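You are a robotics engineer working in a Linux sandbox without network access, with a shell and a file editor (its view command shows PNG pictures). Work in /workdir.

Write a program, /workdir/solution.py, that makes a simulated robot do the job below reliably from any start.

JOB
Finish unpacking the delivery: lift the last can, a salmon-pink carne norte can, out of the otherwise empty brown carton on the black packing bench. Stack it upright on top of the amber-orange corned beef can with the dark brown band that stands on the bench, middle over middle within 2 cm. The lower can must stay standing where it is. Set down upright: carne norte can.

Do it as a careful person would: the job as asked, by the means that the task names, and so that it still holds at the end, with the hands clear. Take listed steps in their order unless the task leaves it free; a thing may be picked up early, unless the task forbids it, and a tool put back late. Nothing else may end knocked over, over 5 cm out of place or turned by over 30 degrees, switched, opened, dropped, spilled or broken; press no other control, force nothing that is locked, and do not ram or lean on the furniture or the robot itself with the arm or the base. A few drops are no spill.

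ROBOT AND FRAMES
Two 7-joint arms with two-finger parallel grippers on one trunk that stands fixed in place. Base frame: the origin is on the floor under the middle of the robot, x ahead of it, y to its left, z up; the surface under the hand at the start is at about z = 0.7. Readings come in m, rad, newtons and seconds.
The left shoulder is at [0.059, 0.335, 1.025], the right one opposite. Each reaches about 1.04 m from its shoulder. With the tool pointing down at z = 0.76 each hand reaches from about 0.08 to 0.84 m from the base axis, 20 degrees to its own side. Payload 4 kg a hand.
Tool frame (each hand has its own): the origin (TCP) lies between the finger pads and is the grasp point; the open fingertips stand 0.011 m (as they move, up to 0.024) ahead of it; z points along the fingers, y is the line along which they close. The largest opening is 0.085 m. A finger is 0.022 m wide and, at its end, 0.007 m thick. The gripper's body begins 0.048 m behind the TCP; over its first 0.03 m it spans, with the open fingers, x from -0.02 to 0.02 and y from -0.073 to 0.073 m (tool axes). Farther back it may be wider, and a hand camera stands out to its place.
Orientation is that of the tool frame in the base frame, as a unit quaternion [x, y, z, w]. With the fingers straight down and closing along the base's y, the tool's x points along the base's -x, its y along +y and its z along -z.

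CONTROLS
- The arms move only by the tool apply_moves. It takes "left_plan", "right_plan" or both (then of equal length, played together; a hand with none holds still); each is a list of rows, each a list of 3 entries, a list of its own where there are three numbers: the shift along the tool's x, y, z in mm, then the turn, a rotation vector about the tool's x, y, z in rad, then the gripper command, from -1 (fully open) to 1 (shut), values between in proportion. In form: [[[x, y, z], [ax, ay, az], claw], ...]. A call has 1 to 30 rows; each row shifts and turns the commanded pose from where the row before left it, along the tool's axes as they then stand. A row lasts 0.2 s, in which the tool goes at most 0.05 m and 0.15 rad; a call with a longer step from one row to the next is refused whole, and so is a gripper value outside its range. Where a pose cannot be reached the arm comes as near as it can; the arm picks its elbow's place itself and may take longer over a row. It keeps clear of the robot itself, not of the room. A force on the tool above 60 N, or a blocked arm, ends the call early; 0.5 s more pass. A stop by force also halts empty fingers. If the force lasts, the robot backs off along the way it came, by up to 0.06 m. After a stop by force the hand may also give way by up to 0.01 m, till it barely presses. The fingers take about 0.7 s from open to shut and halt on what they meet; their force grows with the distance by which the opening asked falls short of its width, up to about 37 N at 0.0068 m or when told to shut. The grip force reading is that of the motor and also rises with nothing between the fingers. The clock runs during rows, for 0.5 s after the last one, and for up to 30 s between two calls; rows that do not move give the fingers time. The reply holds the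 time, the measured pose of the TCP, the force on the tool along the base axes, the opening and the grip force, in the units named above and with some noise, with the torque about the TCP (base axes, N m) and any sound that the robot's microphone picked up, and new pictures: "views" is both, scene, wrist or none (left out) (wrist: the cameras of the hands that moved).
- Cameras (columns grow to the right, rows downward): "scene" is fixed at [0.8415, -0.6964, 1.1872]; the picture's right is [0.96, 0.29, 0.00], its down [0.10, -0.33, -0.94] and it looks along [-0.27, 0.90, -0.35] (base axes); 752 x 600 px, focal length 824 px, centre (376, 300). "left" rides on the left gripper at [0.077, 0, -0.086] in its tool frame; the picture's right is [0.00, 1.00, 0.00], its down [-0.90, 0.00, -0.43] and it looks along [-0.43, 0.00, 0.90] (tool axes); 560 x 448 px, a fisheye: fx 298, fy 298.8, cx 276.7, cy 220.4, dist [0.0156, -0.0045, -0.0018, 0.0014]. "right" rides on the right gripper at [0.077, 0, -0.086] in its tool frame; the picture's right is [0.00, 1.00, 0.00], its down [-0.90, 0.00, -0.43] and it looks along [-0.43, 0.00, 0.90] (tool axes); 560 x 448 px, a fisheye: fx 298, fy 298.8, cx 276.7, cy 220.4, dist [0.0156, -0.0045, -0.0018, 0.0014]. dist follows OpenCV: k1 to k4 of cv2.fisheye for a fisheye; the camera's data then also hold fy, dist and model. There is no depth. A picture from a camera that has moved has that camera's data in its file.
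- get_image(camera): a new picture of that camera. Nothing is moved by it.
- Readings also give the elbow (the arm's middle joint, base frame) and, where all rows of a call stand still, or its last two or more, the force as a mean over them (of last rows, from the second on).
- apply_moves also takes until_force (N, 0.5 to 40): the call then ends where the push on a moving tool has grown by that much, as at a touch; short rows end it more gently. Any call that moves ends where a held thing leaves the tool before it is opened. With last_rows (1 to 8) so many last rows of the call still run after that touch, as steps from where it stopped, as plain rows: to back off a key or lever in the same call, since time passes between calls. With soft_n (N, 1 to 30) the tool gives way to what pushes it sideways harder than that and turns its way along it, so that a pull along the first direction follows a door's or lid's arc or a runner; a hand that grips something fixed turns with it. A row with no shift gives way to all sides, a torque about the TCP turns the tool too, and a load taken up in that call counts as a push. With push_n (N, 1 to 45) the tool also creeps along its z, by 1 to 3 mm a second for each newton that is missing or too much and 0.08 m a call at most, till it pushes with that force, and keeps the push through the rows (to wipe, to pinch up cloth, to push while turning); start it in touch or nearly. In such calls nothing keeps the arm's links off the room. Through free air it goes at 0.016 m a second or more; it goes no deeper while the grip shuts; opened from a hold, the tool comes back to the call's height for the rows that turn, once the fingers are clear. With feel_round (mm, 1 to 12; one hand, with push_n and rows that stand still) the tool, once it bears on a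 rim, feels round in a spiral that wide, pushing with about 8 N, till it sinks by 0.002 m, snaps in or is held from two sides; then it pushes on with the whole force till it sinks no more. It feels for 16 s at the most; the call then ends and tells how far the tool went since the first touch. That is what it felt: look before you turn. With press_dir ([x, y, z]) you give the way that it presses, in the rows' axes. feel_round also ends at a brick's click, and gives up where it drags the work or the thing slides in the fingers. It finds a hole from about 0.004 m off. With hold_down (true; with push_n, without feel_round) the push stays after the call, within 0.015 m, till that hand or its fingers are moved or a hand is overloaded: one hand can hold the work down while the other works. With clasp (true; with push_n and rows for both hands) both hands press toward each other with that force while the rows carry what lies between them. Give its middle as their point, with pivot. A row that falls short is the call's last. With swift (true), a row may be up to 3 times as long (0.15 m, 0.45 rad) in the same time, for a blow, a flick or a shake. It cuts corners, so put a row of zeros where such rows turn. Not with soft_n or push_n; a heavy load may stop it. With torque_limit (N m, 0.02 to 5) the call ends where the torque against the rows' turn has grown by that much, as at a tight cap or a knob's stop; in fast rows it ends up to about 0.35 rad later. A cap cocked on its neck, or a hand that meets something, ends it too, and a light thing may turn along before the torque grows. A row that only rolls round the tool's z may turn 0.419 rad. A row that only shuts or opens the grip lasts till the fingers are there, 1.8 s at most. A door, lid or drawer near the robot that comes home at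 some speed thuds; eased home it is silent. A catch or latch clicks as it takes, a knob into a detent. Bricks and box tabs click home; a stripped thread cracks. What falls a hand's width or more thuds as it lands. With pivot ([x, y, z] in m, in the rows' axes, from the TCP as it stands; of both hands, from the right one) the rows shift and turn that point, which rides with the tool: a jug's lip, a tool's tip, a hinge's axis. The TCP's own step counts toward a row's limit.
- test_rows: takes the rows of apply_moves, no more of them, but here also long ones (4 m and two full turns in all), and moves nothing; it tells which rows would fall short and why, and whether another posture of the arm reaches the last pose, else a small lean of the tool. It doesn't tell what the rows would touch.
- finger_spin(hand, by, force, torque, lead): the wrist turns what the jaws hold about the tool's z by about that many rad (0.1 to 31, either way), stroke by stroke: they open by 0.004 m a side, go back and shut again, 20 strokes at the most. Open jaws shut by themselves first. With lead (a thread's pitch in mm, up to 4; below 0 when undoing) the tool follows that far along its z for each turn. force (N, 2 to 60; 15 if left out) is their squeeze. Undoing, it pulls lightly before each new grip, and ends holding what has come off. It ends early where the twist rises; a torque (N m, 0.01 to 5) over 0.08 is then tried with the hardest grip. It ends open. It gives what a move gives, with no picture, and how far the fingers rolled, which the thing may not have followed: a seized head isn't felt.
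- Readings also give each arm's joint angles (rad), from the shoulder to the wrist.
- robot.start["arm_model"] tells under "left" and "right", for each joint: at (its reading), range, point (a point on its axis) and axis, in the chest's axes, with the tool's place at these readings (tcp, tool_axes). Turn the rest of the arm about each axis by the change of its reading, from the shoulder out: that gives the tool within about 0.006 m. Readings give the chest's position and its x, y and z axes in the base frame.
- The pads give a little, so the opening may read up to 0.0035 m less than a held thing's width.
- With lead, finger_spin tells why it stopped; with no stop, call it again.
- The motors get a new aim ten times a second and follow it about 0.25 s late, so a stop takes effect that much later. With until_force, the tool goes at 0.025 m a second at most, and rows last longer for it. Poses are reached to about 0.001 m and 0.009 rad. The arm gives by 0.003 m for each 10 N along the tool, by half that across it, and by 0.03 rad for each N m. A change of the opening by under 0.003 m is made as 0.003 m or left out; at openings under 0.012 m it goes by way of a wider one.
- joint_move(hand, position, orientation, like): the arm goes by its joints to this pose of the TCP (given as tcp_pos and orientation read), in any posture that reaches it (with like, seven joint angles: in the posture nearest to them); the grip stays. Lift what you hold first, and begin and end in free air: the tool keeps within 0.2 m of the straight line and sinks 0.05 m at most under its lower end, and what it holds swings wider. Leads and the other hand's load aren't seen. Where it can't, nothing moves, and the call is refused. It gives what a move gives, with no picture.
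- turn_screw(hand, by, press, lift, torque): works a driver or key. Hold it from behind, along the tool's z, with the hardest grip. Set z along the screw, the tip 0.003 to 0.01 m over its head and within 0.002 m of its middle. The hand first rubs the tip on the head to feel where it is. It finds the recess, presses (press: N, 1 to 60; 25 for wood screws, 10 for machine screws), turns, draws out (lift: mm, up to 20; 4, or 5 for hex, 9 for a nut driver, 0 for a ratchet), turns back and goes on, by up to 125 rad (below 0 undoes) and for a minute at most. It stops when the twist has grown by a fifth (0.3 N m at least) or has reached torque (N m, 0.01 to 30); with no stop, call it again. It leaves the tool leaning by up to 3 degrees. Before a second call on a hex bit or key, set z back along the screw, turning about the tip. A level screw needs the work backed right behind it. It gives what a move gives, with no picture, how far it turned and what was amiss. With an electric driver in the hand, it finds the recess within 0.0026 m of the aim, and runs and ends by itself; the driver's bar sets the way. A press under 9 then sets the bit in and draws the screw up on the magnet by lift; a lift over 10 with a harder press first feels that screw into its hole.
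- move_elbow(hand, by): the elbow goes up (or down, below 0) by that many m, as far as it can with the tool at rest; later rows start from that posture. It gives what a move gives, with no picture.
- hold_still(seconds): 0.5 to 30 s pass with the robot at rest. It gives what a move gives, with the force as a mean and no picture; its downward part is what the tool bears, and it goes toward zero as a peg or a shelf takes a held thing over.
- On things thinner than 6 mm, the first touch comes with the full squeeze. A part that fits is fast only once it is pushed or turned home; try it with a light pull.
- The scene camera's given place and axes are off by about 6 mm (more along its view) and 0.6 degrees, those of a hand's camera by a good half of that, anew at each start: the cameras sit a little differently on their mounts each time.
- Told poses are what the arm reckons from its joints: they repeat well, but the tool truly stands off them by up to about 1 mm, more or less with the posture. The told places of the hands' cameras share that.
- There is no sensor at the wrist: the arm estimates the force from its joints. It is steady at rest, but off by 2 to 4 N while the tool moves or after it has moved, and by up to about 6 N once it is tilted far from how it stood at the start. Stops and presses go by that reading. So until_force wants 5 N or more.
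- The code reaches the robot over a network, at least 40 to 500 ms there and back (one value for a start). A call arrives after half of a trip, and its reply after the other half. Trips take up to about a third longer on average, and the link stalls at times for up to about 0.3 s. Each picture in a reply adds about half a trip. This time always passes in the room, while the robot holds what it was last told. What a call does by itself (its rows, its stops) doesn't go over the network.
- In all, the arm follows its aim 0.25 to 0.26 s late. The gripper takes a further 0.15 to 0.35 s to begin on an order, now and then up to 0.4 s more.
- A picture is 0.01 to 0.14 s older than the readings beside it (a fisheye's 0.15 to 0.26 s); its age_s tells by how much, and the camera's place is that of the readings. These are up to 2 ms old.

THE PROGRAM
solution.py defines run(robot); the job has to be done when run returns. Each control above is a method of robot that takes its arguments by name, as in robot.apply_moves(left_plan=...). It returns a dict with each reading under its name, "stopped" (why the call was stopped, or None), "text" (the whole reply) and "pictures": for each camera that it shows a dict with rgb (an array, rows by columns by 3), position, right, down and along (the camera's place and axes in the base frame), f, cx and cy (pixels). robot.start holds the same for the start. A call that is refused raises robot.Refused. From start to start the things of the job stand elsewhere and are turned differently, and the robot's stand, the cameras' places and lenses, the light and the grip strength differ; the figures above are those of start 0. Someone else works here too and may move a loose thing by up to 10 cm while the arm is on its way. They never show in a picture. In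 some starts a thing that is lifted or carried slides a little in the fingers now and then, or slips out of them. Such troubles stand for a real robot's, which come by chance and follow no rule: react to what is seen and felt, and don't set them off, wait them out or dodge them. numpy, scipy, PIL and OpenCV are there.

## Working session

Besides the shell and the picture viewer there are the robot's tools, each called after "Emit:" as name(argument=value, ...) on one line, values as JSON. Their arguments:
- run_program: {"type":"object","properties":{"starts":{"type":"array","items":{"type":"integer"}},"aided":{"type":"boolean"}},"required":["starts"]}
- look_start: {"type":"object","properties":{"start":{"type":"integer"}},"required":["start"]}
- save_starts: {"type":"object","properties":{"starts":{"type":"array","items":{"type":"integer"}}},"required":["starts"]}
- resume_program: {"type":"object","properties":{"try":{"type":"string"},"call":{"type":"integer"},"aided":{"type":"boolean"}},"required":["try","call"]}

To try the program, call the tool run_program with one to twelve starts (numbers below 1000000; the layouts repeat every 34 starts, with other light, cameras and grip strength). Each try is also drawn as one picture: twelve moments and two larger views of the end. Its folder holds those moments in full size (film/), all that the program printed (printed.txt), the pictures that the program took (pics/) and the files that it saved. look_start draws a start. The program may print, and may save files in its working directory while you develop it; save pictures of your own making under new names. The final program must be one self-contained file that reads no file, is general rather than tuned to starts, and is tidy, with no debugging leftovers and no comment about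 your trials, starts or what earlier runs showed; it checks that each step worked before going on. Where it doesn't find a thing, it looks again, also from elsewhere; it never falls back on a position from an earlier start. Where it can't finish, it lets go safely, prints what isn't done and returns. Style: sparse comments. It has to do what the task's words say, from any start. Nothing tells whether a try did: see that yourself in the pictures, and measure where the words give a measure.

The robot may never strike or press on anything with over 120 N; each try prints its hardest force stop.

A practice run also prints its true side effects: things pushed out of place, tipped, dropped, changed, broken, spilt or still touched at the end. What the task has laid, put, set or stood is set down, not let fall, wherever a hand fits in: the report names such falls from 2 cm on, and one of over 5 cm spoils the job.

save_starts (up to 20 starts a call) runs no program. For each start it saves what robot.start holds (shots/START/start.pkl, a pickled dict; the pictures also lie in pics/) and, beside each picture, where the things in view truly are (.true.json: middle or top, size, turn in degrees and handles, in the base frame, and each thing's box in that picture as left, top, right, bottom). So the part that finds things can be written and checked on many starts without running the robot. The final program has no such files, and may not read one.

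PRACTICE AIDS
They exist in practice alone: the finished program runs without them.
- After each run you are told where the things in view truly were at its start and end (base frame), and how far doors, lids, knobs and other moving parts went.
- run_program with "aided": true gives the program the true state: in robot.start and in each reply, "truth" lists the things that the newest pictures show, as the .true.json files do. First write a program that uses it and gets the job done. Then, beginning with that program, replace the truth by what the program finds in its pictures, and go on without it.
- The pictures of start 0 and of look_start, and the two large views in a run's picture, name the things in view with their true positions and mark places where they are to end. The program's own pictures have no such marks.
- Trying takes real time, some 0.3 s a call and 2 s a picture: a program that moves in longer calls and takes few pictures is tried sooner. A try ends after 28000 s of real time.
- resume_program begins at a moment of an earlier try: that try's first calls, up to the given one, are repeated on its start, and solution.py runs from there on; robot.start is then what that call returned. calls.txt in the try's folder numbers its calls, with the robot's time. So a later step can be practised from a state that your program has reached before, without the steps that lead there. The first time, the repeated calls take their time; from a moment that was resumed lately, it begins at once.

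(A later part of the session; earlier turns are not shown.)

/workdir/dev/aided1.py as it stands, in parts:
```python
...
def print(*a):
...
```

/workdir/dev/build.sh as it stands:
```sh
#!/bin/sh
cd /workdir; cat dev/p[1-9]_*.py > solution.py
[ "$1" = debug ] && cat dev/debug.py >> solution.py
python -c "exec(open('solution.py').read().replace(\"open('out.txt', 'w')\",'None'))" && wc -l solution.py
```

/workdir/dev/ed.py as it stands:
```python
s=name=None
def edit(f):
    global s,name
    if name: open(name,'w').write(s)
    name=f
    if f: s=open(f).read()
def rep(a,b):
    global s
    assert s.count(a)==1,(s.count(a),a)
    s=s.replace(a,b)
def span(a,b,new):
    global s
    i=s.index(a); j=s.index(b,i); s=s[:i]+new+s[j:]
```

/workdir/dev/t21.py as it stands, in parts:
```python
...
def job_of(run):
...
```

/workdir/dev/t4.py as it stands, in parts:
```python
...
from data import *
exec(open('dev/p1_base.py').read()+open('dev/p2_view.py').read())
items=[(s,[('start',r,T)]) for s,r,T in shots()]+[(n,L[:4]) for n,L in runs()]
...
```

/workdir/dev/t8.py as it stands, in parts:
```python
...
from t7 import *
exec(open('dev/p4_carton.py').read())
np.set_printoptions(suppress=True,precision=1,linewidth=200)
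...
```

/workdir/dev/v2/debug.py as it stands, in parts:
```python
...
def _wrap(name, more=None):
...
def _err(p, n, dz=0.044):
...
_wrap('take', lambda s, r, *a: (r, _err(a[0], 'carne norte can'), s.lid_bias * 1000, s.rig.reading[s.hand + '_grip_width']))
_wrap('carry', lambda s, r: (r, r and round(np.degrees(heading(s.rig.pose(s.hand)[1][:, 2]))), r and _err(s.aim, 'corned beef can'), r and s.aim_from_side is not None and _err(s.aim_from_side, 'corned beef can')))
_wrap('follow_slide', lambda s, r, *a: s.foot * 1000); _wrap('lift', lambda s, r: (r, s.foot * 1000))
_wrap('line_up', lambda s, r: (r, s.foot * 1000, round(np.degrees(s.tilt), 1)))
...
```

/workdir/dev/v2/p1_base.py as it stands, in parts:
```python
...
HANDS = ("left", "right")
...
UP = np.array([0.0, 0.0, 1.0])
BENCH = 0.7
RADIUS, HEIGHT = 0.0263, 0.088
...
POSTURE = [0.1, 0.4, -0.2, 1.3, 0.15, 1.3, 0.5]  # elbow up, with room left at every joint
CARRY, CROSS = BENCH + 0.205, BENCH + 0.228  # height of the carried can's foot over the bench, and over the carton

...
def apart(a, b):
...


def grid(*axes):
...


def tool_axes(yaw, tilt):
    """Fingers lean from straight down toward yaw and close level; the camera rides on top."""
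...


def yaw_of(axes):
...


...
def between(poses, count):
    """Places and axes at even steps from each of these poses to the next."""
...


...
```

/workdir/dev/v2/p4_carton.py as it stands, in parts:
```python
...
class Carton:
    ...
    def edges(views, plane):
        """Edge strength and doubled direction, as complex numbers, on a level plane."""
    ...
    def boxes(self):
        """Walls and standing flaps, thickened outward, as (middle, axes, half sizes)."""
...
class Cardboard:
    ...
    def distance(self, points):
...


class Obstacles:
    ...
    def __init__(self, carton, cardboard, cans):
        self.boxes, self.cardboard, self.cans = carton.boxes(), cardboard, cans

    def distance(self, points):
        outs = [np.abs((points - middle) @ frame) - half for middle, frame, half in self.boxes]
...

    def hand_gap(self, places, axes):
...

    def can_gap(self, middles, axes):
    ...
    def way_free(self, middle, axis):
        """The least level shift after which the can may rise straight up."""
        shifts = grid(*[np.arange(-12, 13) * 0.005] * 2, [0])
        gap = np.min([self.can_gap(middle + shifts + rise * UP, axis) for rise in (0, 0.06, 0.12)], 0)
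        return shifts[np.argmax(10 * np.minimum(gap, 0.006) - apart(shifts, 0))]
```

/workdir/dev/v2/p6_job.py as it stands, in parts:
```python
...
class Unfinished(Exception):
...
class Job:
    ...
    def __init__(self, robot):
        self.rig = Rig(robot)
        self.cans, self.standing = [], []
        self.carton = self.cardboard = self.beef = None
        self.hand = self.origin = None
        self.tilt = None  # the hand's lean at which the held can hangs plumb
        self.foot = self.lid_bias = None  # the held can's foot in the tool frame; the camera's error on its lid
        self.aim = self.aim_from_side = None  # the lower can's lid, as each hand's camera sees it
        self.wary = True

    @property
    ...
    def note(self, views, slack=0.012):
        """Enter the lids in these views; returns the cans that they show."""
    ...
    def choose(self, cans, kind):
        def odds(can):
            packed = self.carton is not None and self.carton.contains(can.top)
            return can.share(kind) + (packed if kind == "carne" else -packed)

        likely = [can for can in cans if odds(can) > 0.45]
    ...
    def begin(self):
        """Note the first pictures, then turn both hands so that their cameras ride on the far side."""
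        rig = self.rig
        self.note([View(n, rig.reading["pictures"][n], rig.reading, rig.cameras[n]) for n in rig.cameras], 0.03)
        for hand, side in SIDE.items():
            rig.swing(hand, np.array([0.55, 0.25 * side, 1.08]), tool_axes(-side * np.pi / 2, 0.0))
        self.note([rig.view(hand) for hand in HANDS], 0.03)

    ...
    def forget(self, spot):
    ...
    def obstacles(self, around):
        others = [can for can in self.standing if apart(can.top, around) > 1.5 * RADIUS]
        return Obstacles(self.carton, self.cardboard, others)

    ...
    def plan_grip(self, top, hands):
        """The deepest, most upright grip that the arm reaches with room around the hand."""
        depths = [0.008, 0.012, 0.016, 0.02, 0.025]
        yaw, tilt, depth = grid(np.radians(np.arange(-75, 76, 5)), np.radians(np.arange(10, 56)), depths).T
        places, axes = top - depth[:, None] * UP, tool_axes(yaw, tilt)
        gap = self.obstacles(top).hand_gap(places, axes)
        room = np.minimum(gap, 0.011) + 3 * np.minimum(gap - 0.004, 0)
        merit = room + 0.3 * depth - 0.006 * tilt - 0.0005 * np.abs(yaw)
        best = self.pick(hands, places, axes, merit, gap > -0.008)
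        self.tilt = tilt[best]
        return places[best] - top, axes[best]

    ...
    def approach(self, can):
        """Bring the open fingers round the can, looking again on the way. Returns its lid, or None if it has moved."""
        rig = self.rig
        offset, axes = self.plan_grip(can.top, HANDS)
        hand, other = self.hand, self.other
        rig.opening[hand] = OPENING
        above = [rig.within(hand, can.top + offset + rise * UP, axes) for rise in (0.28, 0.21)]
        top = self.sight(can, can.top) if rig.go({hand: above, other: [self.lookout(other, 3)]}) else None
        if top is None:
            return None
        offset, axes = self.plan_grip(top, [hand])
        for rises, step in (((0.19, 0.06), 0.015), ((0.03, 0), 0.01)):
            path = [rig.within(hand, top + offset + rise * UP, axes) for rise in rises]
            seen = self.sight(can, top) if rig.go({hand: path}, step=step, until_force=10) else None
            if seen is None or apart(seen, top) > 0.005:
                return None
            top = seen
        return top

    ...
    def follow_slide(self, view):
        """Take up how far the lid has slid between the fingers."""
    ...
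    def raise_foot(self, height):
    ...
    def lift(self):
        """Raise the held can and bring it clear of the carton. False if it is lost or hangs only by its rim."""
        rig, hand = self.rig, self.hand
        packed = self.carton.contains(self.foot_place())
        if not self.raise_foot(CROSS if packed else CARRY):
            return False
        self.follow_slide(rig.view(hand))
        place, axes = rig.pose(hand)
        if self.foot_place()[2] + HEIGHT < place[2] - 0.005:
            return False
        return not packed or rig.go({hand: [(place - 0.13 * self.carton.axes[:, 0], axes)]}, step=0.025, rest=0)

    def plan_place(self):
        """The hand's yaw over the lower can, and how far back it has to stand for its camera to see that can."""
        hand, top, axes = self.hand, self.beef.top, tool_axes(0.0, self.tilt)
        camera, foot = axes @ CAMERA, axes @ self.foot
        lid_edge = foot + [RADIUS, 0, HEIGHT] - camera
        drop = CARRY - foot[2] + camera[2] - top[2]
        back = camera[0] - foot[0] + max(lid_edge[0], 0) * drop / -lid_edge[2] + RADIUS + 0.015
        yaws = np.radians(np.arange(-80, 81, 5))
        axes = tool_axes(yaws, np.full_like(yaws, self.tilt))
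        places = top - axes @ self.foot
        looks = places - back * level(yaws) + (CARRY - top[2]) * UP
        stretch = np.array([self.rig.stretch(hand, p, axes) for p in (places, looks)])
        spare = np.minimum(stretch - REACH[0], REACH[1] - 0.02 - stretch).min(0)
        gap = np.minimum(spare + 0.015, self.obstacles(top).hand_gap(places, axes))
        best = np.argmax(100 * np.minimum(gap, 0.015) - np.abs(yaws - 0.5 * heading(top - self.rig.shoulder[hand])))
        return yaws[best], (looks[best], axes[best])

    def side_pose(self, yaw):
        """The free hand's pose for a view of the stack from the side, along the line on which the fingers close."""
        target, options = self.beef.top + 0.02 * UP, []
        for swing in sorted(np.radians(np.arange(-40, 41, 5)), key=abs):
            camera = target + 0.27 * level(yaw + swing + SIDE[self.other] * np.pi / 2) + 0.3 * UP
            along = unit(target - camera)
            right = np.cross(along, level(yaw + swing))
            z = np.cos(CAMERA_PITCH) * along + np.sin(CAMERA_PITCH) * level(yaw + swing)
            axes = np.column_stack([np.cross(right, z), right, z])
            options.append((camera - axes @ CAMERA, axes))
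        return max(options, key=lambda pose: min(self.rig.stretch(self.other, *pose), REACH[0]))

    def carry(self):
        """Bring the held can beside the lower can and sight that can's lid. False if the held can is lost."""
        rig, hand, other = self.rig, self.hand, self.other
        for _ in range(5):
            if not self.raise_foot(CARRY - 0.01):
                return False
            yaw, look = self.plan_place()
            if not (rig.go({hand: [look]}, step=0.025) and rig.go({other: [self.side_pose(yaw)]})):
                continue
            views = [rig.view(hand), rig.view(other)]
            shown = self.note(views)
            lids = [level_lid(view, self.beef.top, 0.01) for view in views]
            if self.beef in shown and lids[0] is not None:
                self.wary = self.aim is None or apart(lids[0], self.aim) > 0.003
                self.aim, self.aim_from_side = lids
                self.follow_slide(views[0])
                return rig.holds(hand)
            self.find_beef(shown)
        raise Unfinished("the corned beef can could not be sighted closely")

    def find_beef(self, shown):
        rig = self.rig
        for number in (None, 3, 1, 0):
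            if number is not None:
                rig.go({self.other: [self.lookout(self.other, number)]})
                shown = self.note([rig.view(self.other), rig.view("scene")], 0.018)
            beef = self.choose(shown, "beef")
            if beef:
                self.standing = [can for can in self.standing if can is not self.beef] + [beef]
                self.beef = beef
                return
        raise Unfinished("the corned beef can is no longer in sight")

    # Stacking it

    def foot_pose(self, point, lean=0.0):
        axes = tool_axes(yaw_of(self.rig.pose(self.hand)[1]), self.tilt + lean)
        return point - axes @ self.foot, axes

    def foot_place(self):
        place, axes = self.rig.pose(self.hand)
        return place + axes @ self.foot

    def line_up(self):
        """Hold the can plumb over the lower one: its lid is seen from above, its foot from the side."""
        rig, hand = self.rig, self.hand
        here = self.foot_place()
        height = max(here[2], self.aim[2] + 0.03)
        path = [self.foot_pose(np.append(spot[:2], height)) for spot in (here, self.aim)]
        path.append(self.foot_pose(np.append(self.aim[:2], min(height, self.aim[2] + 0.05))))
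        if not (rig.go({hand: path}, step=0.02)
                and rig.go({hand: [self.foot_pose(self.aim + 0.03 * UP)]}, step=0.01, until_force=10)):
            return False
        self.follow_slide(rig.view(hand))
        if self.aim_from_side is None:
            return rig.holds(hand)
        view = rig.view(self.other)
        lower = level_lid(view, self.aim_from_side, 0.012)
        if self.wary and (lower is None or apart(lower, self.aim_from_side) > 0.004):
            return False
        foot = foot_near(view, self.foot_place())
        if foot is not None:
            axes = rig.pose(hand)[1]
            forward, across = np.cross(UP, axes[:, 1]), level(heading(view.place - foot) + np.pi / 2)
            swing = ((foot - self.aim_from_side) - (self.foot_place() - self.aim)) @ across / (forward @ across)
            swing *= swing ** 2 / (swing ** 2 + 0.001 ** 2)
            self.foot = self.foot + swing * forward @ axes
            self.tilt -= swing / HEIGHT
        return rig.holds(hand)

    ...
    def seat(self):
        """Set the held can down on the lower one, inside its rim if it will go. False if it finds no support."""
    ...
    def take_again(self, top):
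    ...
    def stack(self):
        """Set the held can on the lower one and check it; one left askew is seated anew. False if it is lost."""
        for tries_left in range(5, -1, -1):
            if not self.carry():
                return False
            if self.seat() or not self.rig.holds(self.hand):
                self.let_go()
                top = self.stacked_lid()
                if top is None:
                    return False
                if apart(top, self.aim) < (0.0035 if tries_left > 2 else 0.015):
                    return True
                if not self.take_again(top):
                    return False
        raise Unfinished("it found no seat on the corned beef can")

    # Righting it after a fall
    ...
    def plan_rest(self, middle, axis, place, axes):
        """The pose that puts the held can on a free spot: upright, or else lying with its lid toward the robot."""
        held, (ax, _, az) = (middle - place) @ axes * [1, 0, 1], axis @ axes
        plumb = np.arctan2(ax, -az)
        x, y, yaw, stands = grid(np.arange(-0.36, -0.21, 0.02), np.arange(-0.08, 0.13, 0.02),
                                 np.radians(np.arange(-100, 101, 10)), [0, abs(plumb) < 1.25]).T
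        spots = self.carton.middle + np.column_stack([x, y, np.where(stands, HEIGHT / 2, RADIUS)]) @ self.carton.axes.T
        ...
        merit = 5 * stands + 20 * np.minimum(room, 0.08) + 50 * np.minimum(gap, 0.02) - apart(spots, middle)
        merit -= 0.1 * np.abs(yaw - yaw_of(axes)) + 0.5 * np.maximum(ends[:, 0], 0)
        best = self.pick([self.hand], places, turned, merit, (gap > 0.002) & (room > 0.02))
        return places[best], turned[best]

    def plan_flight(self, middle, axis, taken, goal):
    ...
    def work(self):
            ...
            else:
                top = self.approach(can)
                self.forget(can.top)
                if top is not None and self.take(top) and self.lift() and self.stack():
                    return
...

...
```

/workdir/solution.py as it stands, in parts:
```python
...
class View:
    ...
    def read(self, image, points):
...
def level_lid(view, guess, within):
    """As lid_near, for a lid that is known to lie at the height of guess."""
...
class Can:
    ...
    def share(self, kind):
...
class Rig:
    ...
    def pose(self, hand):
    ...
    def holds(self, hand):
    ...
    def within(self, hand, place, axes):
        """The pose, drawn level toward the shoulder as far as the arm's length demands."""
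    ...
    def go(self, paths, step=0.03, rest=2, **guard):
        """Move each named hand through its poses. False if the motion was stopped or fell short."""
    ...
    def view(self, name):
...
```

```bash
cd /workdir && cat > /tmp/e.py <<'EOF'
exec(open('dev/ed.py').read())
edit('dev/p1_base.py')
span("CARRY, CROSS =", "\n\n\n", """HOVER = 0.055  # the carried can's foot over the lower can's lid
LOOK, CROSS = BENCH + 0.205, BENCH + 0.228  # its height while the lower can is sighted, and over the carton""")
edit('dev/p4_carton.py')
rep("""carton.boxes(), cardboard, cans
""", """carton.boxes(), cardboard, cans
        self.centre = carton.middle - 0.25 * carton.axes[:, 0]
""")
span('        """The least level shift', "        gap = np.min([self.can_gap(middle + shifts", '''        """The least level shift after which the can may rise straight up, if possible not toward the bench's edges."""
        shifts = grid(*[np.arange(-20, 21) * 0.005] * 2, [0])
        outward = np.maximum(apart(middle + shifts, self.centre) - max(apart(middle, self.centre), 0.15), 0)
''')
rep("- apart(shifts, 0))]", "- apart(shifts, 0) - 4 * outward)]")
edit('dev/p6_job.py')
rep("""        self.tilt = None  # the hand's lean at which the held can hangs plumb
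""", """        self.yaw = self.tilt = None  # the hand's turn over the lower can, and the lean at which its load hangs plumb
""")
rep("        self.wary = True\n", "        self.wary = True  # the lower can has yet to be seen again where it was sighted\n")
rep("""            return can.share(kind) + (packed if kind == "carne" else -packed)
""", """            one_sided = np.ptp([view.told_place for view, _ in can.sightings], axis=0).max() < 0.05
            return can.share(kind) + (packed if kind == "carne" else -packed) - 0.55 * one_sided
""")
rep("if apart(can.top, around) > 1.5 * RADIUS]", "if not can.gone and apart(can.top, around) > 1.5 * RADIUS]")
rep("        self.tilt = tilt[best]\n", "        self.tilt, self.foot = tilt[best], (top - HEIGHT * UP - places[best]) @ axes[best]\n")
rep("""        rig = self.rig
        offset, axes = self.plan_grip(can.top, HANDS)
        hand, other = self.hand, self.other
""", """        rig, hand, other = self.rig, self.hand, self.other
        offset, axes = self.plan_grip(can.top, [hand])
""")
rep("CROSS if packed else CARRY", "CROSS if packed else self.aim[2] + HOVER")
rep("drop = CARRY - foot[2]", "drop = LOOK - foot[2]")
rep("(CARRY - top[2])", "(LOOK - top[2])")
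rep("def side_pose(self, yaw):", "def side_pose(self):")
rep("target, options = self.beef.top + 0.02 * UP, []", "target, yaw, options = self.beef.top + 0.02 * UP, self.yaw, []")
span("    def carry(self):", "    def find_beef(", '''    def sight_beef(self):
        """Sight the lower can's lid closely, with the working hand from above and with the other from the side."""
        rig, hand, other = self.rig, self.hand, self.other
        for _ in range(5):
            self.raise_foot(LOOK - 0.01)
            self.yaw, look = self.plan_place()
            if not rig.go({hand: [look], other: [self.side_pose()]}, step=0.025):
                continue
            views = [rig.view(hand), rig.view(other)]
            shown = self.note(views)
            lids = [level_lid(view, self.beef.top, 0.01) for view in views]
            if self.beef in shown and lids[0] is not None:
                self.wary = not rig.holds(hand) or apart(lids[0], self.aim) > 0.003
                self.aim, self.aim_from_side = lids
                return
            self.find_beef(shown)
        raise Unfinished("the corned beef can could not be sighted closely")

''')
rep('''    # Stacking it

''', '''    def beef_in_place(self, view):
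        """The lower can's lid in this view from the side, or None if it is not where it was sighted."""
        lid = None if self.aim_from_side is None else level_lid(view, self.aim_from_side, 0.012)
        return lid if lid is not None and apart(lid, self.aim_from_side) < 0.004 else None

    def plan_carry(self):
        """The lowest free way for the held can to just over the lower can, as poses of the hand."""
        (start, axes), (end, end_axes) = self.rig.pose(self.hand), self.foot_pose(self.aim + HOVER * UP)
        obstacles = self.obstacles(self.aim)
        for rise, level_share in grid([0, 0.04, 0.08], [0.1, 0.5, 0.95]):
            top = self.rig.within(self.hand, np.append(start[:2], max(start[2], end[2] + rise)), axes)
            places, turned = between([top, (np.append(end[:2], top[0][2]), end_axes)], 21)
            path = [top, (places[round(20 * level_share)], turned[round(20 * level_share)]), (end, end_axes)]
            places, turned = between(path, 12)
            sagging = obstacles.can_gap(places + turned @ self.foot + 0.02 * UP, UP)
            gap = np.minimum(sagging, obstacles.hand_gap(places, turned))
            if gap.min() > min(0.015, gap[0] - 0.002, gap[-1] - 0.002):
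                break
        return path

    def carry(self):
        """Bring the held can over the lower can. False if it is lost or the lower can may have been moved."""
        rig, hand, other = self.rig, self.hand, self.other
        if not (rig.holds(hand) and rig.go({hand: self.plan_carry()}, step=0.025)
                and rig.go({other: [self.side_pose()]})):
            return False
        self.follow_slide(rig.view(hand))
        lid = self.beef_in_place(rig.view(other))
        if lid is not None:
            self.aim_from_side = lid
        return lid is not None or not self.wary

    # Stacking it

''')
rep("tool_axes(yaw_of(self.rig.pose(self.hand)[1]), self.tilt + lean)", "tool_axes(self.yaw, self.tilt + lean)")
span("        here = self.foot_place()\n", "            return False\n        self.follow_slide(rig.view(hand))\n        if self.aim_from_side", '''        if not (self.raise_foot(self.aim[2] + 0.03)
                and rig.go({hand: [self.foot_pose(self.aim + 0.03 * UP)]}, step=0.01, until_force=10)):
''')
rep('''        lower = level_lid(view, self.aim_from_side, 0.012)
        if self.wary and (lower is None or apart(lower, self.aim_from_side) > 0.004):
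''', '''        if self.wary and self.beef_in_place(view) is None:
''')
rep('''            if not self.carry():
                return False
            if self.seat() or not self.rig.holds(self.hand):
''', '''            if (self.carry() and self.seat()) or not self.rig.holds(self.hand):
''')
rep('''                if not self.take_again(top):
                    return False
''', '''                if not self.take_again(top):
                    return False
            self.sight_beef()
''')
rep('''        merit -= 0.1 * np.abs(yaw - yaw_of(axes)) + 0.5 * np.maximum(ends[:, 0], 0)
''', '''        merit -= 0.1 * np.abs(yaw - yaw_of(axes)) + 0.5 * np.maximum(ends[:, 0], 0)
        way = np.min([obstacles.distance(middle + k * (spots - middle)) for k in np.linspace(0.3, 0.9, 7)], 0)
        merit += 20 * np.clip(way, 0, 0.07)
''')
rep('''            else:
                top = self.approach(can)
''', '''            else:
                self.plan_grip(can.top, HANDS)
                self.sight_beef()
                top = self.approach(can)
''')
edit('dev/debug.py')
span("_wrap('carry',", "_wrap('follow_slide'", """_wrap('sight_beef', lambda s, r: (round(np.degrees(s.yaw)), _err(s.aim, 'corned beef can'), s.aim_from_side is not None and _err(s.aim_from_side, 'corned beef can')))
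_wrap('carry', lambda s, r: (r, s.aim_from_side is not None and _err(s.aim_from_side, 'corned beef can')))
_wrap('plan_carry', lambda s, r: [(p * 1000).round().tolist() for p, _ in r])
""")
edit(None)
EOF
python /tmp/e.py && sh dev/build.sh && grep -n CARRY solution.py; cat > dev/t24.py <<'EOF'
exec(open('dev/t21.py').read().split("if __name__=='__main__':\n  ims")[0])
for run in sys.argv[1:]:
    job=job_of(run); top=job.carne.top
    off,ax=job.plan_grip(top,HANDS); job.yaw,look=job.plan_place(); job.aim=job.beef.top
    sh=job.obstacles(top).way_free(top-HEIGHT/2*UP,UP); job.forget(top)
    p=top+off+sh; p[2]=CROSS-(ax@job.foot)[2]; p=job.rig.within(job.hand,p,ax)[0]-0.13*job.carton.axes[:,0]
    job.rig.pose=lambda h:(p,ax)
    path=job.plan_carry(); places,turned=between(path,12); ob=job.obstacles(job.aim)
    g1,g2=ob.can_gap(places+turned@job.foot+0.02*UP,UP),ob.hand_gap(places,turned)
    print(run,job.hand,round(np.degrees(yaw_of(ax))),round(np.degrees(job.yaw)),'shift',sh[:2],'share %.2f'%(apart(path[1][0],path[0][0])/apart(path[2][0],path[0][0])),'len %.2f'%apart(path[2][0],path[0][0]),'can gap %d..%d..%d'%(1000*g1[0],1000*g1.min(),1000*g1[-1]),'hand %d'%(1000*g2.min()))
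EOF
python dev/t24.py 019_start3 019_start26 019_start31 019_start1 019_start5 020_start7 020_start20 021_start10 020_start29 015_start23
```

```text
1152 solution.py
019_start3 right 30 15 shift [0. 0.] share 0.10 len 0.14 can gap 16..15..76 hand 73
019_start26 right 5 35 shift [0. 0.] share 0.50 len 0.20 can gap 15..3..3 hand 41
019_start31 right 30 35 shift [0. 0.] share 0.10 len 0.19 can gap 16..9..9 hand 29
019_start1 left -35 0 shift [0. 0.] share 0.10 len 0.21 can gap 16..16..65 hand 83
019_start5 left -25 -20 shift [0. 0.] share 0.10 len 0.24 can gap 16..16..51 hand 98
020_start7 right 30 10 shift [0. 0.] share 0.95 len 0.09 can gap 17..17..27 hand 45
020_start20 right 5 5 shift [0. 0.] share 0.50 len 0.15 can gap 16..16..48 hand 74
021_start10 right -25 25 shift [0. 0.] share 0.10 len 0.34 can gap 17..17..139 hand 94
020_start29 right 30 15 shift [0. 0.] share 0.95 len 0.12 can gap 15..15..29 hand 44
015_start23 right -25 20 shift [0. 0.] share 0.10 len 0.32 can gap 17..17..110 hand 86
```

```bash
cd /workdir && cat > /tmp/e.py <<'EOF'
exec(open('dev/ed.py').read())
edit('dev/p6_job.py')
span("        for rise, level_share in", "            places, turned = between(path, 12)", '''        for rise, bend in itertools.product((0, 0.04, 0.08), (2, 10, 19)):
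            top = self.rig.within(self.hand, np.append(start[:2], max(start[2], end[2] + rise)), axes)
            level_way = list(zip(*between([top, (np.append(end[:2], top[0][2]), end_axes)], 21)))
            path = [top, level_way[bend], (end, end_axes)]
''')
edit(None)
EOF
python /tmp/e.py && sh dev/build.sh debug && python -c "import solution"
```

```text
1225 solution.py
```

Emit:
run_program(starts=[26,27,7,25,1,0,10,29], aided=true)

```text
start 26: the program ran to its end; ended at 89 s after 42 calls; force stops 0; side effects: none; picture: runs/022_start26/film.png
truly, at the start (base frame, m): carne norte can middle [0.883, -0.092, 0.748], turned -90.0 degrees; corned beef can middle [0.637, 0.072, 0.744], turned -13.0 degrees; tomato sardine can middle [0.56, -0.23, 0.744], turned -90.0 degrees; can carton front flap middle [0.744, -0.1, 0.833], turned to 252.0 degrees (shut 0.0, open 130.0); corn chip bag middle [0.698, 0.295, 0.887], turned 101.0 degrees; corn chip bag middle [0.696, 0.305, 0.846], turned 90.0 degrees; cheese puff bag middle [0.681, 0.388, 0.877], turned -97.0 degrees; snack carton right flap middle [0.762, 0.156, 0.843], turned to 184.0 degrees (shut 0.0, open 130.0); snack carton front flap middle [0.616, 0.393, 0.792], turned to 250.0 degrees (shut 0.0, open 130.0); cracker bag middle [0.713, 0.32, 0.813], turned -76.0 degrees; can carton right flap middle [0.867, -0.283, 0.838], turned to 232.0 degrees (shut 0.0, open 130.0); mackerel can middle [0.515, 0.44, 0.744], turned -71.0 degrees; choco bite bag middle [0.714, 0.253, 0.751], turned -82.0 degrees
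truly, at the end (base frame, m): carne norte can middle [0.636, 0.071, 0.828], turned -85.0 degrees; corned beef can middle [0.637, 0.071, 0.744], turned -14.0 degrees; corn chip bag middle [0.698, 0.295, 0.887], turned 101.0 degrees; snack carton right flap middle [0.762, 0.156, 0.843], turned to 184.0 degrees (shut 0.0, open 130.0); can carton left flap middle [0.838, 0.099, 0.904], turned to 118.0 degrees (shut 0.0, open 130.0); corn chip bag middle [0.696, 0.305, 0.846], turned 90.0 degrees; cheese puff bag middle [0.681, 0.388, 0.877], turned -97.0 degrees; can carton front flap middle [0.744, -0.1, 0.833], turned to 252.0 degrees (shut 0.0, open 130.0); snack carton front flap middle [0.616, 0.393, 0.792], turned to 250.0 degrees (shut 0.0, open 130.0); cracker bag middle [0.713, 0.32, 0.813], turned -76.0 degrees; choco bite bag middle [0.843, 0.255, 0.876], turned -107.0 degrees; choco bite bag middle [0.703, 0.434, 0.839], turned 169.0 degrees; wafer bag middle [0.684, 0.494, 0.896], turned -101.0 degrees; choco bite bag middle [0.714, 0.253, 0.751], turned -82.0 degrees; cheese puff bag middle [0.815, 0.296, 0.846], turned 85.0 degrees; choco bite bag middle [0.824, 0.367, 0.912], turned 128.0 degrees
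truly, parts that move: can carton front flap turns from 0 (shut) to 130 (open) degrees: 252 at the start, 252 to 252 on the way, 252 at the end; snack carton right flap turns from 0 (shut) to 130 (open) degrees: 184 at the start, 184 to 184 on the way, 184 at the end; snack carton front flap turns from 0 (shut) to 130 (open) degrees: 250 at the start, 250 to 250 on the way, 250 at the end; can carton right flap turns from 0 (shut) to 130 (open) degrees: 232 at the start, 232 to 232 on the way, 232 at the end; can carton left flap turns from 0 (shut) to 130 (open) degrees: 118 at the start, 118 to 118 on the way, 118 at the end; can carton back flap turns from 0 (shut) to 130 (open) degrees: 106 at the start, 106 to 106 on the way, 106 at the end
Done: the carne norte can stands on the corned beef can.

start 27: the program ran to its end; ended at 88 s after 42 calls; force stops 0; side effects: none; picture: runs/022_start27/film.png
truly, at the start (base frame, m): carne norte can middle [0.883, 0.008, 0.748], turned -90.0 degrees; corned beef can middle [0.599, 0.232, 0.744], turned -77.0 degrees; corn chip bag middle [0.698, 0.395, 0.887], turned 101.0 degrees; cheese puff bag middle [0.681, 0.488, 0.877], turned -97.0 degrees; corn chip bag middle [0.696, 0.405, 0.846], turned 90.0 degrees; snack carton front flap middle [0.616, 0.493, 0.792], turned to 250.0 degrees (shut 0.0, open 130.0); cracker bag middle [0.713, 0.42, 0.813], turned -76.0 degrees; tomato sardine can middle [0.56, -0.13, 0.744], turned -90.0 degrees; wafer bag middle [0.684, 0.594, 0.896], turned -101.0 degrees; mackerel can middle [0.515, 0.54, 0.744], turned -71.0 degrees; choco bite bag middle [0.703, 0.534, 0.839], turned 169.0 degrees; milk candy bag middle [0.699, 0.602, 0.863], turned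 -14.0 degrees; can carton front flap middle [0.744, 0.0, 0.833], turned to 252.0 degrees (shut 0.0, open 130.0); snack carton right flap middle [0.762, 0.256, 0.843], turned to 184.0 degrees (shut 0.0, open 130.0); choco bite bag middle [0.824, 0.467, 0.912], turned 128.0 degrees; cheese puff bag middle [0.815, 0.396, 0.846], turned 85.0 degrees
truly, at the end (base frame, m): carne norte can middle [0.598, 0.232, 0.828], turned -68.0 degrees; corned beef can middle [0.598, 0.232, 0.744], turned -77.0 degrees; corn chip bag middle [0.698, 0.395, 0.887], turned 101.0 degrees; snack carton right flap middle [0.762, 0.256, 0.843], turned to 184.0 degrees (shut 0.0, open 130.0); corn chip bag middle [0.696, 0.405, 0.846], turned 90.0 degrees; can carton left flap middle [0.838, 0.198, 0.904], turned to 118.0 degrees (shut 0.0, open 130.0); can carton front flap middle [0.744, 0.0, 0.833], turned to 252.0 degrees (shut 0.0, open 130.0); cracker bag middle [0.713, 0.42, 0.813], turned -76.0 degrees; cheese puff bag middle [0.681, 0.488, 0.877], turned -97.0 degrees; choco bite bag middle [0.843, 0.355, 0.876], turned -107.0 degrees; choco bite bag middle [0.714, 0.353, 0.751], turned -82.0 degrees; cheese puff bag middle [0.815, 0.396, 0.846], turned 85.0 degrees; tomato sardine can middle [0.56, -0.13, 0.744], turned -90.0 degrees; choco bite bag middle [0.824, 0.467, 0.912], turned 128.0 degrees; snack carton front flap middle [0.616, 0.493, 0.792], turned to 250.0 degrees (shut 0.0, open 130.0); cracker bag middle [0.723, 0.396, 0.736], turned -106.0 degrees
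truly, parts that move: snack carton front flap turns from 0 (shut) to 130 (open) degrees: 250 at the start, 250 to 250 on the way, 250 at the end; can carton front flap turns from 0 (shut) to 130 (open) degrees: 252 at the start, 252 to 252 on the way, 252 at the end; snack carton right flap turns from 0 (shut) to 130 (open) degrees: 184 at the start, 184 to 184 on the way, 184 at the end; can carton left flap turns from 0 (shut) to 130 (open) degrees: 118 at the start, 118 to 118 on the way, 118 at the end; can carton right flap turns from 0 (shut) to 130 (open) degrees: 232 at the start, 232 to 232 on the way, 232 at the end; can carton back flap turns from 0 (shut) to 130 (open) degrees: 106 at the start, 106 to 106 on the way, 106 at the end
Done: the carne norte can stands on the corned beef can.

start 7: the program ran to its end; ended at 82 s after 41 calls; force stops 0; side effects: none; picture: runs/022_start7/film.png
truly, at the start (base frame, m): carne norte can middle [0.883, -0.042, 0.748], turned -90.0 degrees; corned beef can middle [0.678, -0.131, 0.744], turned 109.0 degrees; corn chip bag middle [0.698, 0.345, 0.887], turned 101.0 degrees; tomato sardine can middle [0.56, -0.18, 0.744], turned -90.0 degrees; corn chip bag middle [0.696, 0.355, 0.846], turned 90.0 degrees; snack carton right flap middle [0.762, 0.206, 0.843], turned to 184.0 degrees (shut 0.0, open 130.0); cheese puff bag middle [0.681, 0.438, 0.877], turned -97.0 degrees; cracker bag middle [0.713, 0.37, 0.813], turned -76.0 degrees; can carton left flap middle [0.838, 0.148, 0.904], turned to 118.0 degrees (shut 0.0, open 130.0); snack carton front flap middle [0.616, 0.443, 0.792], turned to 250.0 degrees (shut 0.0, open 130.0); can carton front flap middle [0.744, -0.05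, 0.833], turned to 252.0 degrees (shut 0.0, open 130.0); choco bite bag middle [0.714, 0.303, 0.751], turned -82.0 degrees; choco bite bag middle [0.843, 0.305, 0.876], turned -107.0 degrees; cheese puff bag middle [0.815, 0.346, 0.846], turned 85.0 degrees; choco bite bag middle [0.703, 0.484, 0.839], turned 169.0 degrees; choco bite bag middle [0.824, 0.417, 0.912], turned 128.0 degrees
truly, at the end (base frame, m): carne norte can middle [0.677, -0.132, 0.828], turned -110.0 degrees; corned beef can middle [0.677, -0.131, 0.744], turned 109.0 degrees; can carton front flap middle [0.744, -0.05, 0.833], turned to 252.0 degrees (shut 0.0, open 130.0); can carton left flap middle [0.838, 0.148, 0.904], turned to 118.0 degrees (shut 0.0, open 130.0); snack carton right flap middle [0.762, 0.206, 0.843], turned to 184.0 degrees (shut 0.0, open 130.0); can carton right flap middle [0.867, -0.233, 0.838], turned to 232.0 degrees (shut 0.0, open 130.0); tomato sardine can middle [0.56, -0.18, 0.744], turned -90.0 degrees; can carton back flap middle [0.944, -0.021, 0.916], turned to 106.0 degrees (shut 0.0, open 130.0); can carton middle [0.841, -0.055, 0.786], turned -90.0 degrees; corn chip bag middle [0.698, 0.345, 0.887], turned 101.0 degrees; afritada can middle [1.021, -0.141, 1.03], turned -142.0 degrees; chili sardine can middle [1.019, -0.085, 1.034], turned 48.0 degrees; meat loaf can middle [1.02, -0.196, 1.03], turned -15.0 degrees; spanish sardine can middle [1.021, -0.141, 0.946], turned -40.0 degrees; corn oil sardine can middle [1.019, -0.085, 0.946], turned -82.0 degrees; smoked sardine can middle [1.02, -0.196, 0.946], turned -152.0 degrees
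truly, parts that move: snack carton right flap turns from 0 (shut) to 130 (open) degrees: 184 at the start, 184 to 184 on the way, 184 at the end; can carton left flap turns from 0 (shut) to 130 (open) degrees: 118 at the start, 118 to 118 on the way, 118 at the end; snack carton front flap turns from 0 (shut) to 130 (open) degrees: 250 at the start, 250 to 250 on the way, 250 at the end; can carton front flap turns from 0 (shut) to 130 (open) degrees: 252 at the start, 252 to 252 on the way, 252 at the end; can carton right flap turns from 0 (shut) to 130 (open) degrees: 232 at the start, 232 to 232 on the way, 232 at the end; can carton back flap turns from 0 (shut) to 130 (open) degrees: 106 at the start, 106 to 106 on the way, 106 at the end
Done: the carne norte can stands on the corned beef can.

start 25: the program ran to its end; ended at 89 s after 42 calls; force stops 0; side effects: none; picture: runs/022_start25/film.png
truly, at the start (base frame, m): carne norte can middle [0.883, -0.042, 0.748], turned -90.0 degrees; corned beef can middle [0.458, -0.183, 0.744], turned 149.0 degrees; corn chip bag middle [0.698, 0.345, 0.887], turned 101.0 degrees; snack carton right flap middle [0.762, 0.206, 0.843], turned to 184.0 degrees (shut 0.0, open 130.0); corn chip bag middle [0.696, 0.355, 0.846], turned 90.0 degrees; tomato sardine can middle [0.56, -0.18, 0.744], turned -90.0 degrees; cheese puff bag middle [0.681, 0.438, 0.877], turned -97.0 degrees; can carton left flap middle [0.838, 0.148, 0.904], turned to 118.0 degrees (shut 0.0, open 130.0); cracker bag middle [0.713, 0.37, 0.813], turned -76.0 degrees; choco bite bag middle [0.714, 0.303, 0.751], turned -82.0 degrees; snack carton front flap middle [0.616, 0.443, 0.792], turned to 250.0 degrees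 (shut 0.0, open 130.0); can carton front flap middle [0.744, -0.05, 0.833], turned to 252.0 degrees (shut 0.0, open 130.0); choco bite bag middle [0.843, 0.305, 0.876], turned -107.0 degrees; cheese puff bag middle [0.815, 0.346, 0.846], turned 85.0 degrees; choco bite bag middle [0.703, 0.484, 0.839], turned 169.0 degrees; choco bite bag middle [0.824, 0.417, 0.912], turned 128.0 degrees
truly, at the end (base frame, m): carne norte can middle [0.456, -0.184, 0.828], turned -135.0 degrees; corned beef can middle [0.457, -0.183, 0.744], turned 149.0 degrees; tomato sardine can middle [0.56, -0.18, 0.744], turned -90.0 degrees; can carton front flap middle [0.744, -0.05, 0.833], turned to 252.0 degrees (shut 0.0, open 130.0); snack carton right flap middle [0.762, 0.206, 0.843], turned to 184.0 degrees (shut 0.0, open 130.0); can carton left flap middle [0.838, 0.148, 0.904], turned to 118.0 degrees (shut 0.0, open 130.0); corn chip bag middle [0.698, 0.345, 0.887], turned 101.0 degrees; corn chip bag middle [0.696, 0.355, 0.846], turned 90.0 degrees
truly, parts that move: snack carton right flap turns from 0 (shut) to 130 (open) degrees: 184 at the start, 184 to 184 on the way, 184 at the end; can carton left flap turns from 0 (shut) to 130 (open) degrees: 118 at the start, 118 to 118 on the way, 118 at the end; snack carton front flap turns from 0 (shut) to 130 (open) degrees: 250 at the start, 250 to 250 on the way, 250 at the end; can carton front flap turns from 0 (shut) to 130 (open) degrees: 252 at the start, 252 to 252 on the way, 252 at the end; can carton right flap turns from 0 (shut) to 130 (open) degrees: 232 at the start, 232 to 232 on the way, 232 at the end; can carton back flap turns from 0 (shut) to 130 (open) degrees: 106 at the start, 106 to 106 on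 the way, 106 at the end
Done: the carne norte can stands on the corned beef can.

start 1: the program ran to its end; ended at 147 s after 61 calls; force stops 0; side effects: none; picture: runs/022_start1/film.png
truly, at the start (base frame, m): carne norte can middle [0.933, 0.008, 0.748], turned -90.0 degrees; corned beef can middle [0.618, 0.152, 0.744], turned 54.0 degrees; corn chip bag middle [0.748, 0.395, 0.887], turned 101.0 degrees; corn chip bag middle [0.746, 0.405, 0.846], turned 90.0 degrees; cheese puff bag middle [0.731, 0.488, 0.877], turned -97.0 degrees; snack carton front flap middle [0.666, 0.493, 0.792], turned to 250.0 degrees (shut 0.0, open 130.0); tomato sardine can middle [0.61, -0.13, 0.744], turned -90.0 degrees; cracker bag middle [0.763, 0.42, 0.813], turned -76.0 degrees; snack carton right flap middle [0.812, 0.256, 0.843], turned to 184.0 degrees (shut 0.0, open 130.0); wafer bag middle [0.734, 0.594, 0.896], turned -101.0 degrees; choco bite bag middle [0.753, 0.534, 0.839], turned 169.0 degrees; mackerel can middle [0.565, 0.54, 0.744], turned -71.0 degrees; choco bite bag middle [0.764, 0.352, 0.751], turned -82.0 degrees; can carton left flap middle [0.888, 0.198, 0.904], turned to 118.0 degrees (shut 0.0, open 130.0); choco bite bag middle [0.874, 0.467, 0.912], turned 128.0 degrees; cheese puff bag middle [0.865, 0.396, 0.846], turned 85.0 degrees
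truly, at the end (base frame, m): carne norte can middle [0.617, 0.152, 0.828], turned -65.0 degrees; corned beef can middle [0.618, 0.152, 0.744], turned 54.0 degrees; snack carton right flap middle [0.812, 0.256, 0.843], turned to 184.0 degrees (shut 0.0, open 130.0); can carton front flap middle [0.794, 0.0, 0.833], turned to 252.0 degrees (shut 0.0, open 130.0); tomato sardine can middle [0.61, -0.13, 0.744], turned -90.0 degrees; can carton left flap middle [0.888, 0.199, 0.904], turned to 118.0 degrees (shut 0.0, open 130.0); corn chip bag middle [0.748, 0.395, 0.887], turned 101.0 degrees; corn chip bag middle [0.746, 0.405, 0.846], turned 90.0 degrees; choco bite bag middle [0.764, 0.352, 0.751], turned -82.0 degrees; cracker bag middle [0.763, 0.42, 0.813], turned -76.0 degrees; choco bite bag middle [0.893, 0.355, 0.876], turned -107.0 degrees; cheese puff bag middle [0.731, 0.488, 0.877], turned -97.0 degrees; cheese puff bag middle [0.865, 0.396, 0.846], turned 85.0 degrees; can carton right flap middle [0.917, -0.183, 0.838], turned to 232.0 degrees (shut 0.0, open 130.0); cracker bag middle [0.773, 0.396, 0.736], turned -106.0 degrees; can carton middle [0.89, -0.005, 0.786], turned -90.0 degrees
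truly, parts that move: snack carton front flap turns from 0 (shut) to 130 (open) degrees: 250 at the start, 250 to 250 on the way, 250 at the end; snack carton right flap turns from 0 (shut) to 130 (open) degrees: 184 at the start, 184 to 184 on the way, 184 at the end; can carton left flap turns from 0 (shut) to 130 (open) degrees: 118 at the start, 118 to 118 on the way, 118 at the end; can carton front flap turns from 0 (shut) to 130 (open) degrees: 252 at the start, 252 to 252 on the way, 252 at the end; can carton right flap turns from 0 (shut) to 130 (open) degrees: 232 at the start, 232 to 232 on the way, 232 at the end; can carton back flap turns from 0 (shut) to 130 (open) degrees: 106 at the start, 106 to 106 on the way, 106 at the end
Done: the carne norte can stands on the corned beef can.

start 0: the program ran to its end; ended at 91 s after 44 calls; force stops 0; side effects: none; picture: runs/022_start0/film.png
truly, at the start (base frame, m): carne norte can middle [0.883, -0.042, 0.748], turned -90.0 degrees; corned beef can middle [0.691, 0.021, 0.744], turned 109.0 degrees; corn chip bag middle [0.698, 0.345, 0.887], turned 101.0 degrees; tomato sardine can middle [0.56, -0.18, 0.744], turned -90.0 degrees; corn chip bag middle [0.696, 0.355, 0.846], turned 90.0 degrees; snack carton right flap middle [0.762, 0.206, 0.843], turned to 184.0 degrees (shut 0.0, open 130.0); cheese puff bag middle [0.681, 0.438, 0.877], turned -97.0 degrees; cracker bag middle [0.713, 0.37, 0.813], turned -76.0 degrees; snack carton front flap middle [0.616, 0.443, 0.792], turned to 250.0 degrees (shut 0.0, open 130.0); choco bite bag middle [0.714, 0.303, 0.751], turned -82.0 degrees; can carton left flap middle [0.838, 0.148, 0.904], turned to 118.0 degrees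 (shut 0.0, open 130.0); can carton front flap middle [0.744, -0.05, 0.833], turned to 252.0 degrees (shut 0.0, open 130.0); choco bite bag middle [0.843, 0.305, 0.876], turned -107.0 degrees; cheese puff bag middle [0.815, 0.346, 0.846], turned 85.0 degrees; choco bite bag middle [0.703, 0.484, 0.839], turned 169.0 degrees; mackerel can middle [0.515, 0.49, 0.744], turned -71.0 degrees
truly, at the end (base frame, m): carne norte can middle [0.69, 0.021, 0.828], turned -110.0 degrees; corned beef can middle [0.69, 0.021, 0.744], turned 110.0 degrees; can carton front flap middle [0.744, -0.05, 0.833], turned to 252.0 degrees (shut 0.0, open 130.0); corn chip bag middle [0.698, 0.345, 0.887], turned 101.0 degrees; can carton left flap middle [0.838, 0.148, 0.904], turned to 118.0 degrees (shut 0.0, open 130.0); snack carton right flap middle [0.762, 0.206, 0.843], turned to 184.0 degrees (shut 0.0, open 130.0); corn chip bag middle [0.696, 0.355, 0.846], turned 90.0 degrees; can carton back flap middle [0.944, -0.021, 0.916], turned to 106.0 degrees (shut 0.0, open 130.0); cheese puff bag middle [0.681, 0.438, 0.877], turned -97.0 degrees; cracker bag middle [0.713, 0.37, 0.813], turned -76.0 degrees; choco bite bag middle [0.843, 0.305, 0.876], turned -107.0 degrees; cheese puff bag middle [0.815, 0.346, 0.846], turned 85.0 degrees; choco bite bag middle [0.714, 0.303, 0.751], turned -82.0 degrees; choco bite bag middle [0.824, 0.417, 0.912], turned 128.0 degrees; can carton middle [0.84, -0.055, 0.786], turned -90.0 degrees; snack carton front flap middle [0.616, 0.443, 0.792], turned to 250.0 degrees (shut 0.0, open 130.0)
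truly, parts that move: snack carton right flap turns from 0 (shut) to 130 (open) degrees: 184 at the start, 184 to 184 on the way, 184 at the end; snack carton front flap turns from 0 (shut) to 130 (open) degrees: 250 at the start, 250 to 250 on the way, 250 at the end; can carton left flap turns from 0 (shut) to 130 (open) degrees: 118 at the start, 118 to 118 on the way, 118 at the end; can carton front flap turns from 0 (shut) to 130 (open) degrees: 252 at the start, 252 to 252 on the way, 252 at the end; can carton right flap turns from 0 (shut) to 130 (open) degrees: 232 at the start, 232 to 232 on the way, 232 at the end; can carton back flap turns from 0 (shut) to 130 (open) degrees: 106 at the start, 106 to 106 on the way, 106 at the end
Done: the carne norte can stands on the corned beef can.

start 10: the program ran to its end; ended at 93 s after 43 calls; force stops 0; side effects: none; picture: runs/022_start10/film.png
truly, at the start (base frame, m): carne norte can middle [0.883, -0.142, 0.748], turned -90.0 degrees; corned beef can middle [0.466, 0.077, 0.744], turned -43.0 degrees; corn chip bag middle [0.698, 0.245, 0.887], turned 101.0 degrees; corn chip bag middle [0.696, 0.255, 0.846], turned 90.0 degrees; cheese puff bag middle [0.681, 0.338, 0.877], turned -97.0 degrees; tomato sardine can middle [0.56, -0.28, 0.744], turned -90.0 degrees; snack carton front flap middle [0.616, 0.343, 0.792], turned to 250.0 degrees (shut 0.0, open 130.0); cracker bag middle [0.713, 0.271, 0.813], turned -76.0 degrees; choco bite bag middle [0.702, 0.385, 0.839], turned 169.0 degrees; wafer bag middle [0.684, 0.444, 0.896], turned -101.0 degrees; snack carton right flap middle [0.762, 0.106, 0.843], turned to 184.0 degrees (shut 0.0, open 130.0); mackerel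 can middle [0.515, 0.39, 0.744], turned -71.0 degrees; choco bite bag middle [0.714, 0.203, 0.751], turned -82.0 degrees; can carton front flap middle [0.744, -0.149, 0.833], turned to 252.0 degrees (shut 0.0, open 130.0); milk candy bag middle [0.699, 0.452, 0.863], turned -14.0 degrees; choco bite bag middle [0.824, 0.318, 0.912], turned 128.0 degrees
truly, at the end (base frame, m): carne norte can middle [0.466, 0.076, 0.828], turned -39.0 degrees; corned beef can middle [0.466, 0.077, 0.744], turned -44.0 degrees; cheese puff bag middle [0.681, 0.338, 0.877], turned -97.0 degrees; corn chip bag middle [0.698, 0.245, 0.887], turned 101.0 degrees; snack carton front flap middle [0.616, 0.343, 0.792], turned to 250.0 degrees (shut 0.0, open 130.0); mackerel can middle [0.515, 0.39, 0.744], turned -71.0 degrees; corn chip bag middle [0.696, 0.255, 0.846], turned 90.0 degrees; wafer bag middle [0.684, 0.444, 0.896], turned -101.0 degrees; snack carton right flap middle [0.762, 0.106, 0.843], turned to 184.0 degrees (shut 0.0, open 130.0); choco bite bag middle [0.702, 0.385, 0.839], turned 169.0 degrees; cracker bag middle [0.713, 0.271, 0.813], turned -76.0 degrees; milk candy bag middle [0.699, 0.452, 0.863], turned -14.0 degrees; choco bite bag middle [0.714, 0.203, 0.751], turned -82.0 degrees; can carton left flap middle [0.838, 0.049, 0.904], turned to 118.0 degrees (shut 0.0, open 130.0); prawn cracker bag middle [0.715, 0.435, 0.803], turned 104.0 degrees; can carton front flap middle [0.744, -0.15, 0.833], turned to 252.0 degrees (shut 0.0, open 130.0)
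truly, parts that move: snack carton front flap turns from 0 (shut) to 130 (open) degrees: 250 at the start, 250 to 250 on the way, 250 at the end; snack carton right flap turns from 0 (shut) to 130 (open) degrees: 184 at the start, 184 to 184 on the way, 184 at the end; can carton front flap turns from 0 (shut) to 130 (open) degrees: 252 at the start, 252 to 252 on the way, 252 at the end; can carton left flap turns from 0 (shut) to 130 (open) degrees: 118 at the start, 118 to 118 on the way, 118 at the end; can carton back flap turns from 0 (shut) to 130 (open) degrees: 106 at the start, 106 to 106 on the way, 106 at the end; can carton right flap turns from 0 (shut) to 130 (open) degrees: 232 at the start, 232 to 232 on the way, 232 at the end
Done: the carne norte can stands on the corned beef can.

start 29: the program ran to its end; ended at 90 s after 40 calls; force stops 0; side effects: none; picture: runs/022_start29/film.png
truly, at the start (base frame, m): carne norte can middle [0.883, -0.092, 0.748], turned -90.0 degrees; corned beef can middle [0.663, -0.001, 0.744], turned 76.0 degrees; corn chip bag middle [0.698, 0.295, 0.887], turned 101.0 degrees; tomato sardine can middle [0.56, -0.23, 0.744], turned -90.0 degrees; corn chip bag middle [0.696, 0.305, 0.846], turned 90.0 degrees; cheese puff bag middle [0.681, 0.388, 0.877], turned -97.0 degrees; snack carton front flap middle [0.616, 0.393, 0.792], turned to 250.0 degrees (shut 0.0, open 130.0); can carton front flap middle [0.744, -0.099, 0.833], turned to 252.0 degrees (shut 0.0, open 130.0); cracker bag middle [0.713, 0.321, 0.813], turned -76.0 degrees; snack carton right flap middle [0.762, 0.156, 0.843], turned to 184.0 degrees (shut 0.0, open 130.0); mackerel can middle [0.515, 0.44, 0.744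], turned -71.0 degrees; choco bite bag middle [0.714, 0.253, 0.751], turned -82.0 degrees; wafer bag middle [0.684, 0.494, 0.896], turned -101.0 degrees
truly, at the end (base frame, m): carne norte can middle [0.663, -0.001, 0.828], turned -103.0 degrees; corned beef can middle [0.663, -0.001, 0.744], turned 76.0 degrees; corn chip bag middle [0.698, 0.295, 0.887], turned 101.0 degrees; can carton front flap middle [0.744, -0.1, 0.833], turned to 252.0 degrees (shut 0.0, open 130.0); can carton left flap middle [0.838, 0.099, 0.904], turned to 118.0 degrees (shut 0.0, open 130.0); corn chip bag middle [0.696, 0.305, 0.846], turned 90.0 degrees; snack carton right flap middle [0.762, 0.156, 0.843], turned to 184.0 degrees (shut 0.0, open 130.0); cheese puff bag middle [0.681, 0.388, 0.877], turned -97.0 degrees; cracker bag middle [0.713, 0.321, 0.813], turned -76.0 degrees; can carton back flap middle [0.944, -0.071, 0.916], turned to 106.0 degrees (shut 0.0, open 130.0); choco bite bag middle [0.843, 0.256, 0.876], turned -107.0 degrees; choco bite bag middle [0.714, 0.253, 0.751], turned -82.0 degrees; cheese puff bag middle [0.815, 0.296, 0.846], turned 85.0 degrees; snack carton front flap middle [0.616, 0.393, 0.792], turned to 250.0 degrees (shut 0.0, open 130.0); choco bite bag middle [0.824, 0.368, 0.912], turned 128.0 degrees; can carton middle [0.84, -0.105, 0.786], turned -90.0 degrees
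truly, parts that move: snack carton front flap turns from 0 (shut) to 130 (open) degrees: 250 at the start, 250 to 250 on the way, 250 at the end; can carton front flap turns from 0 (shut) to 130 (open) degrees: 252 at the start, 252 to 252 on the way, 252 at the end; snack carton right flap turns from 0 (shut) to 130 (open) degrees: 184 at the start, 184 to 184 on the way, 184 at the end; can carton left flap turns from 0 (shut) to 130 (open) degrees: 118 at the start, 118 to 118 on the way, 118 at the end; can carton right flap turns from 0 (shut) to 130 (open) degrees: 232 at the start, 232 to 232 on the way, 232 at the end; can carton back flap turns from 0 (shut) to 130 (open) degrees: 106 at the start, 106 to 106 on the way, 106 at the end
Done: the carne norte can stands on the corned beef can.
```

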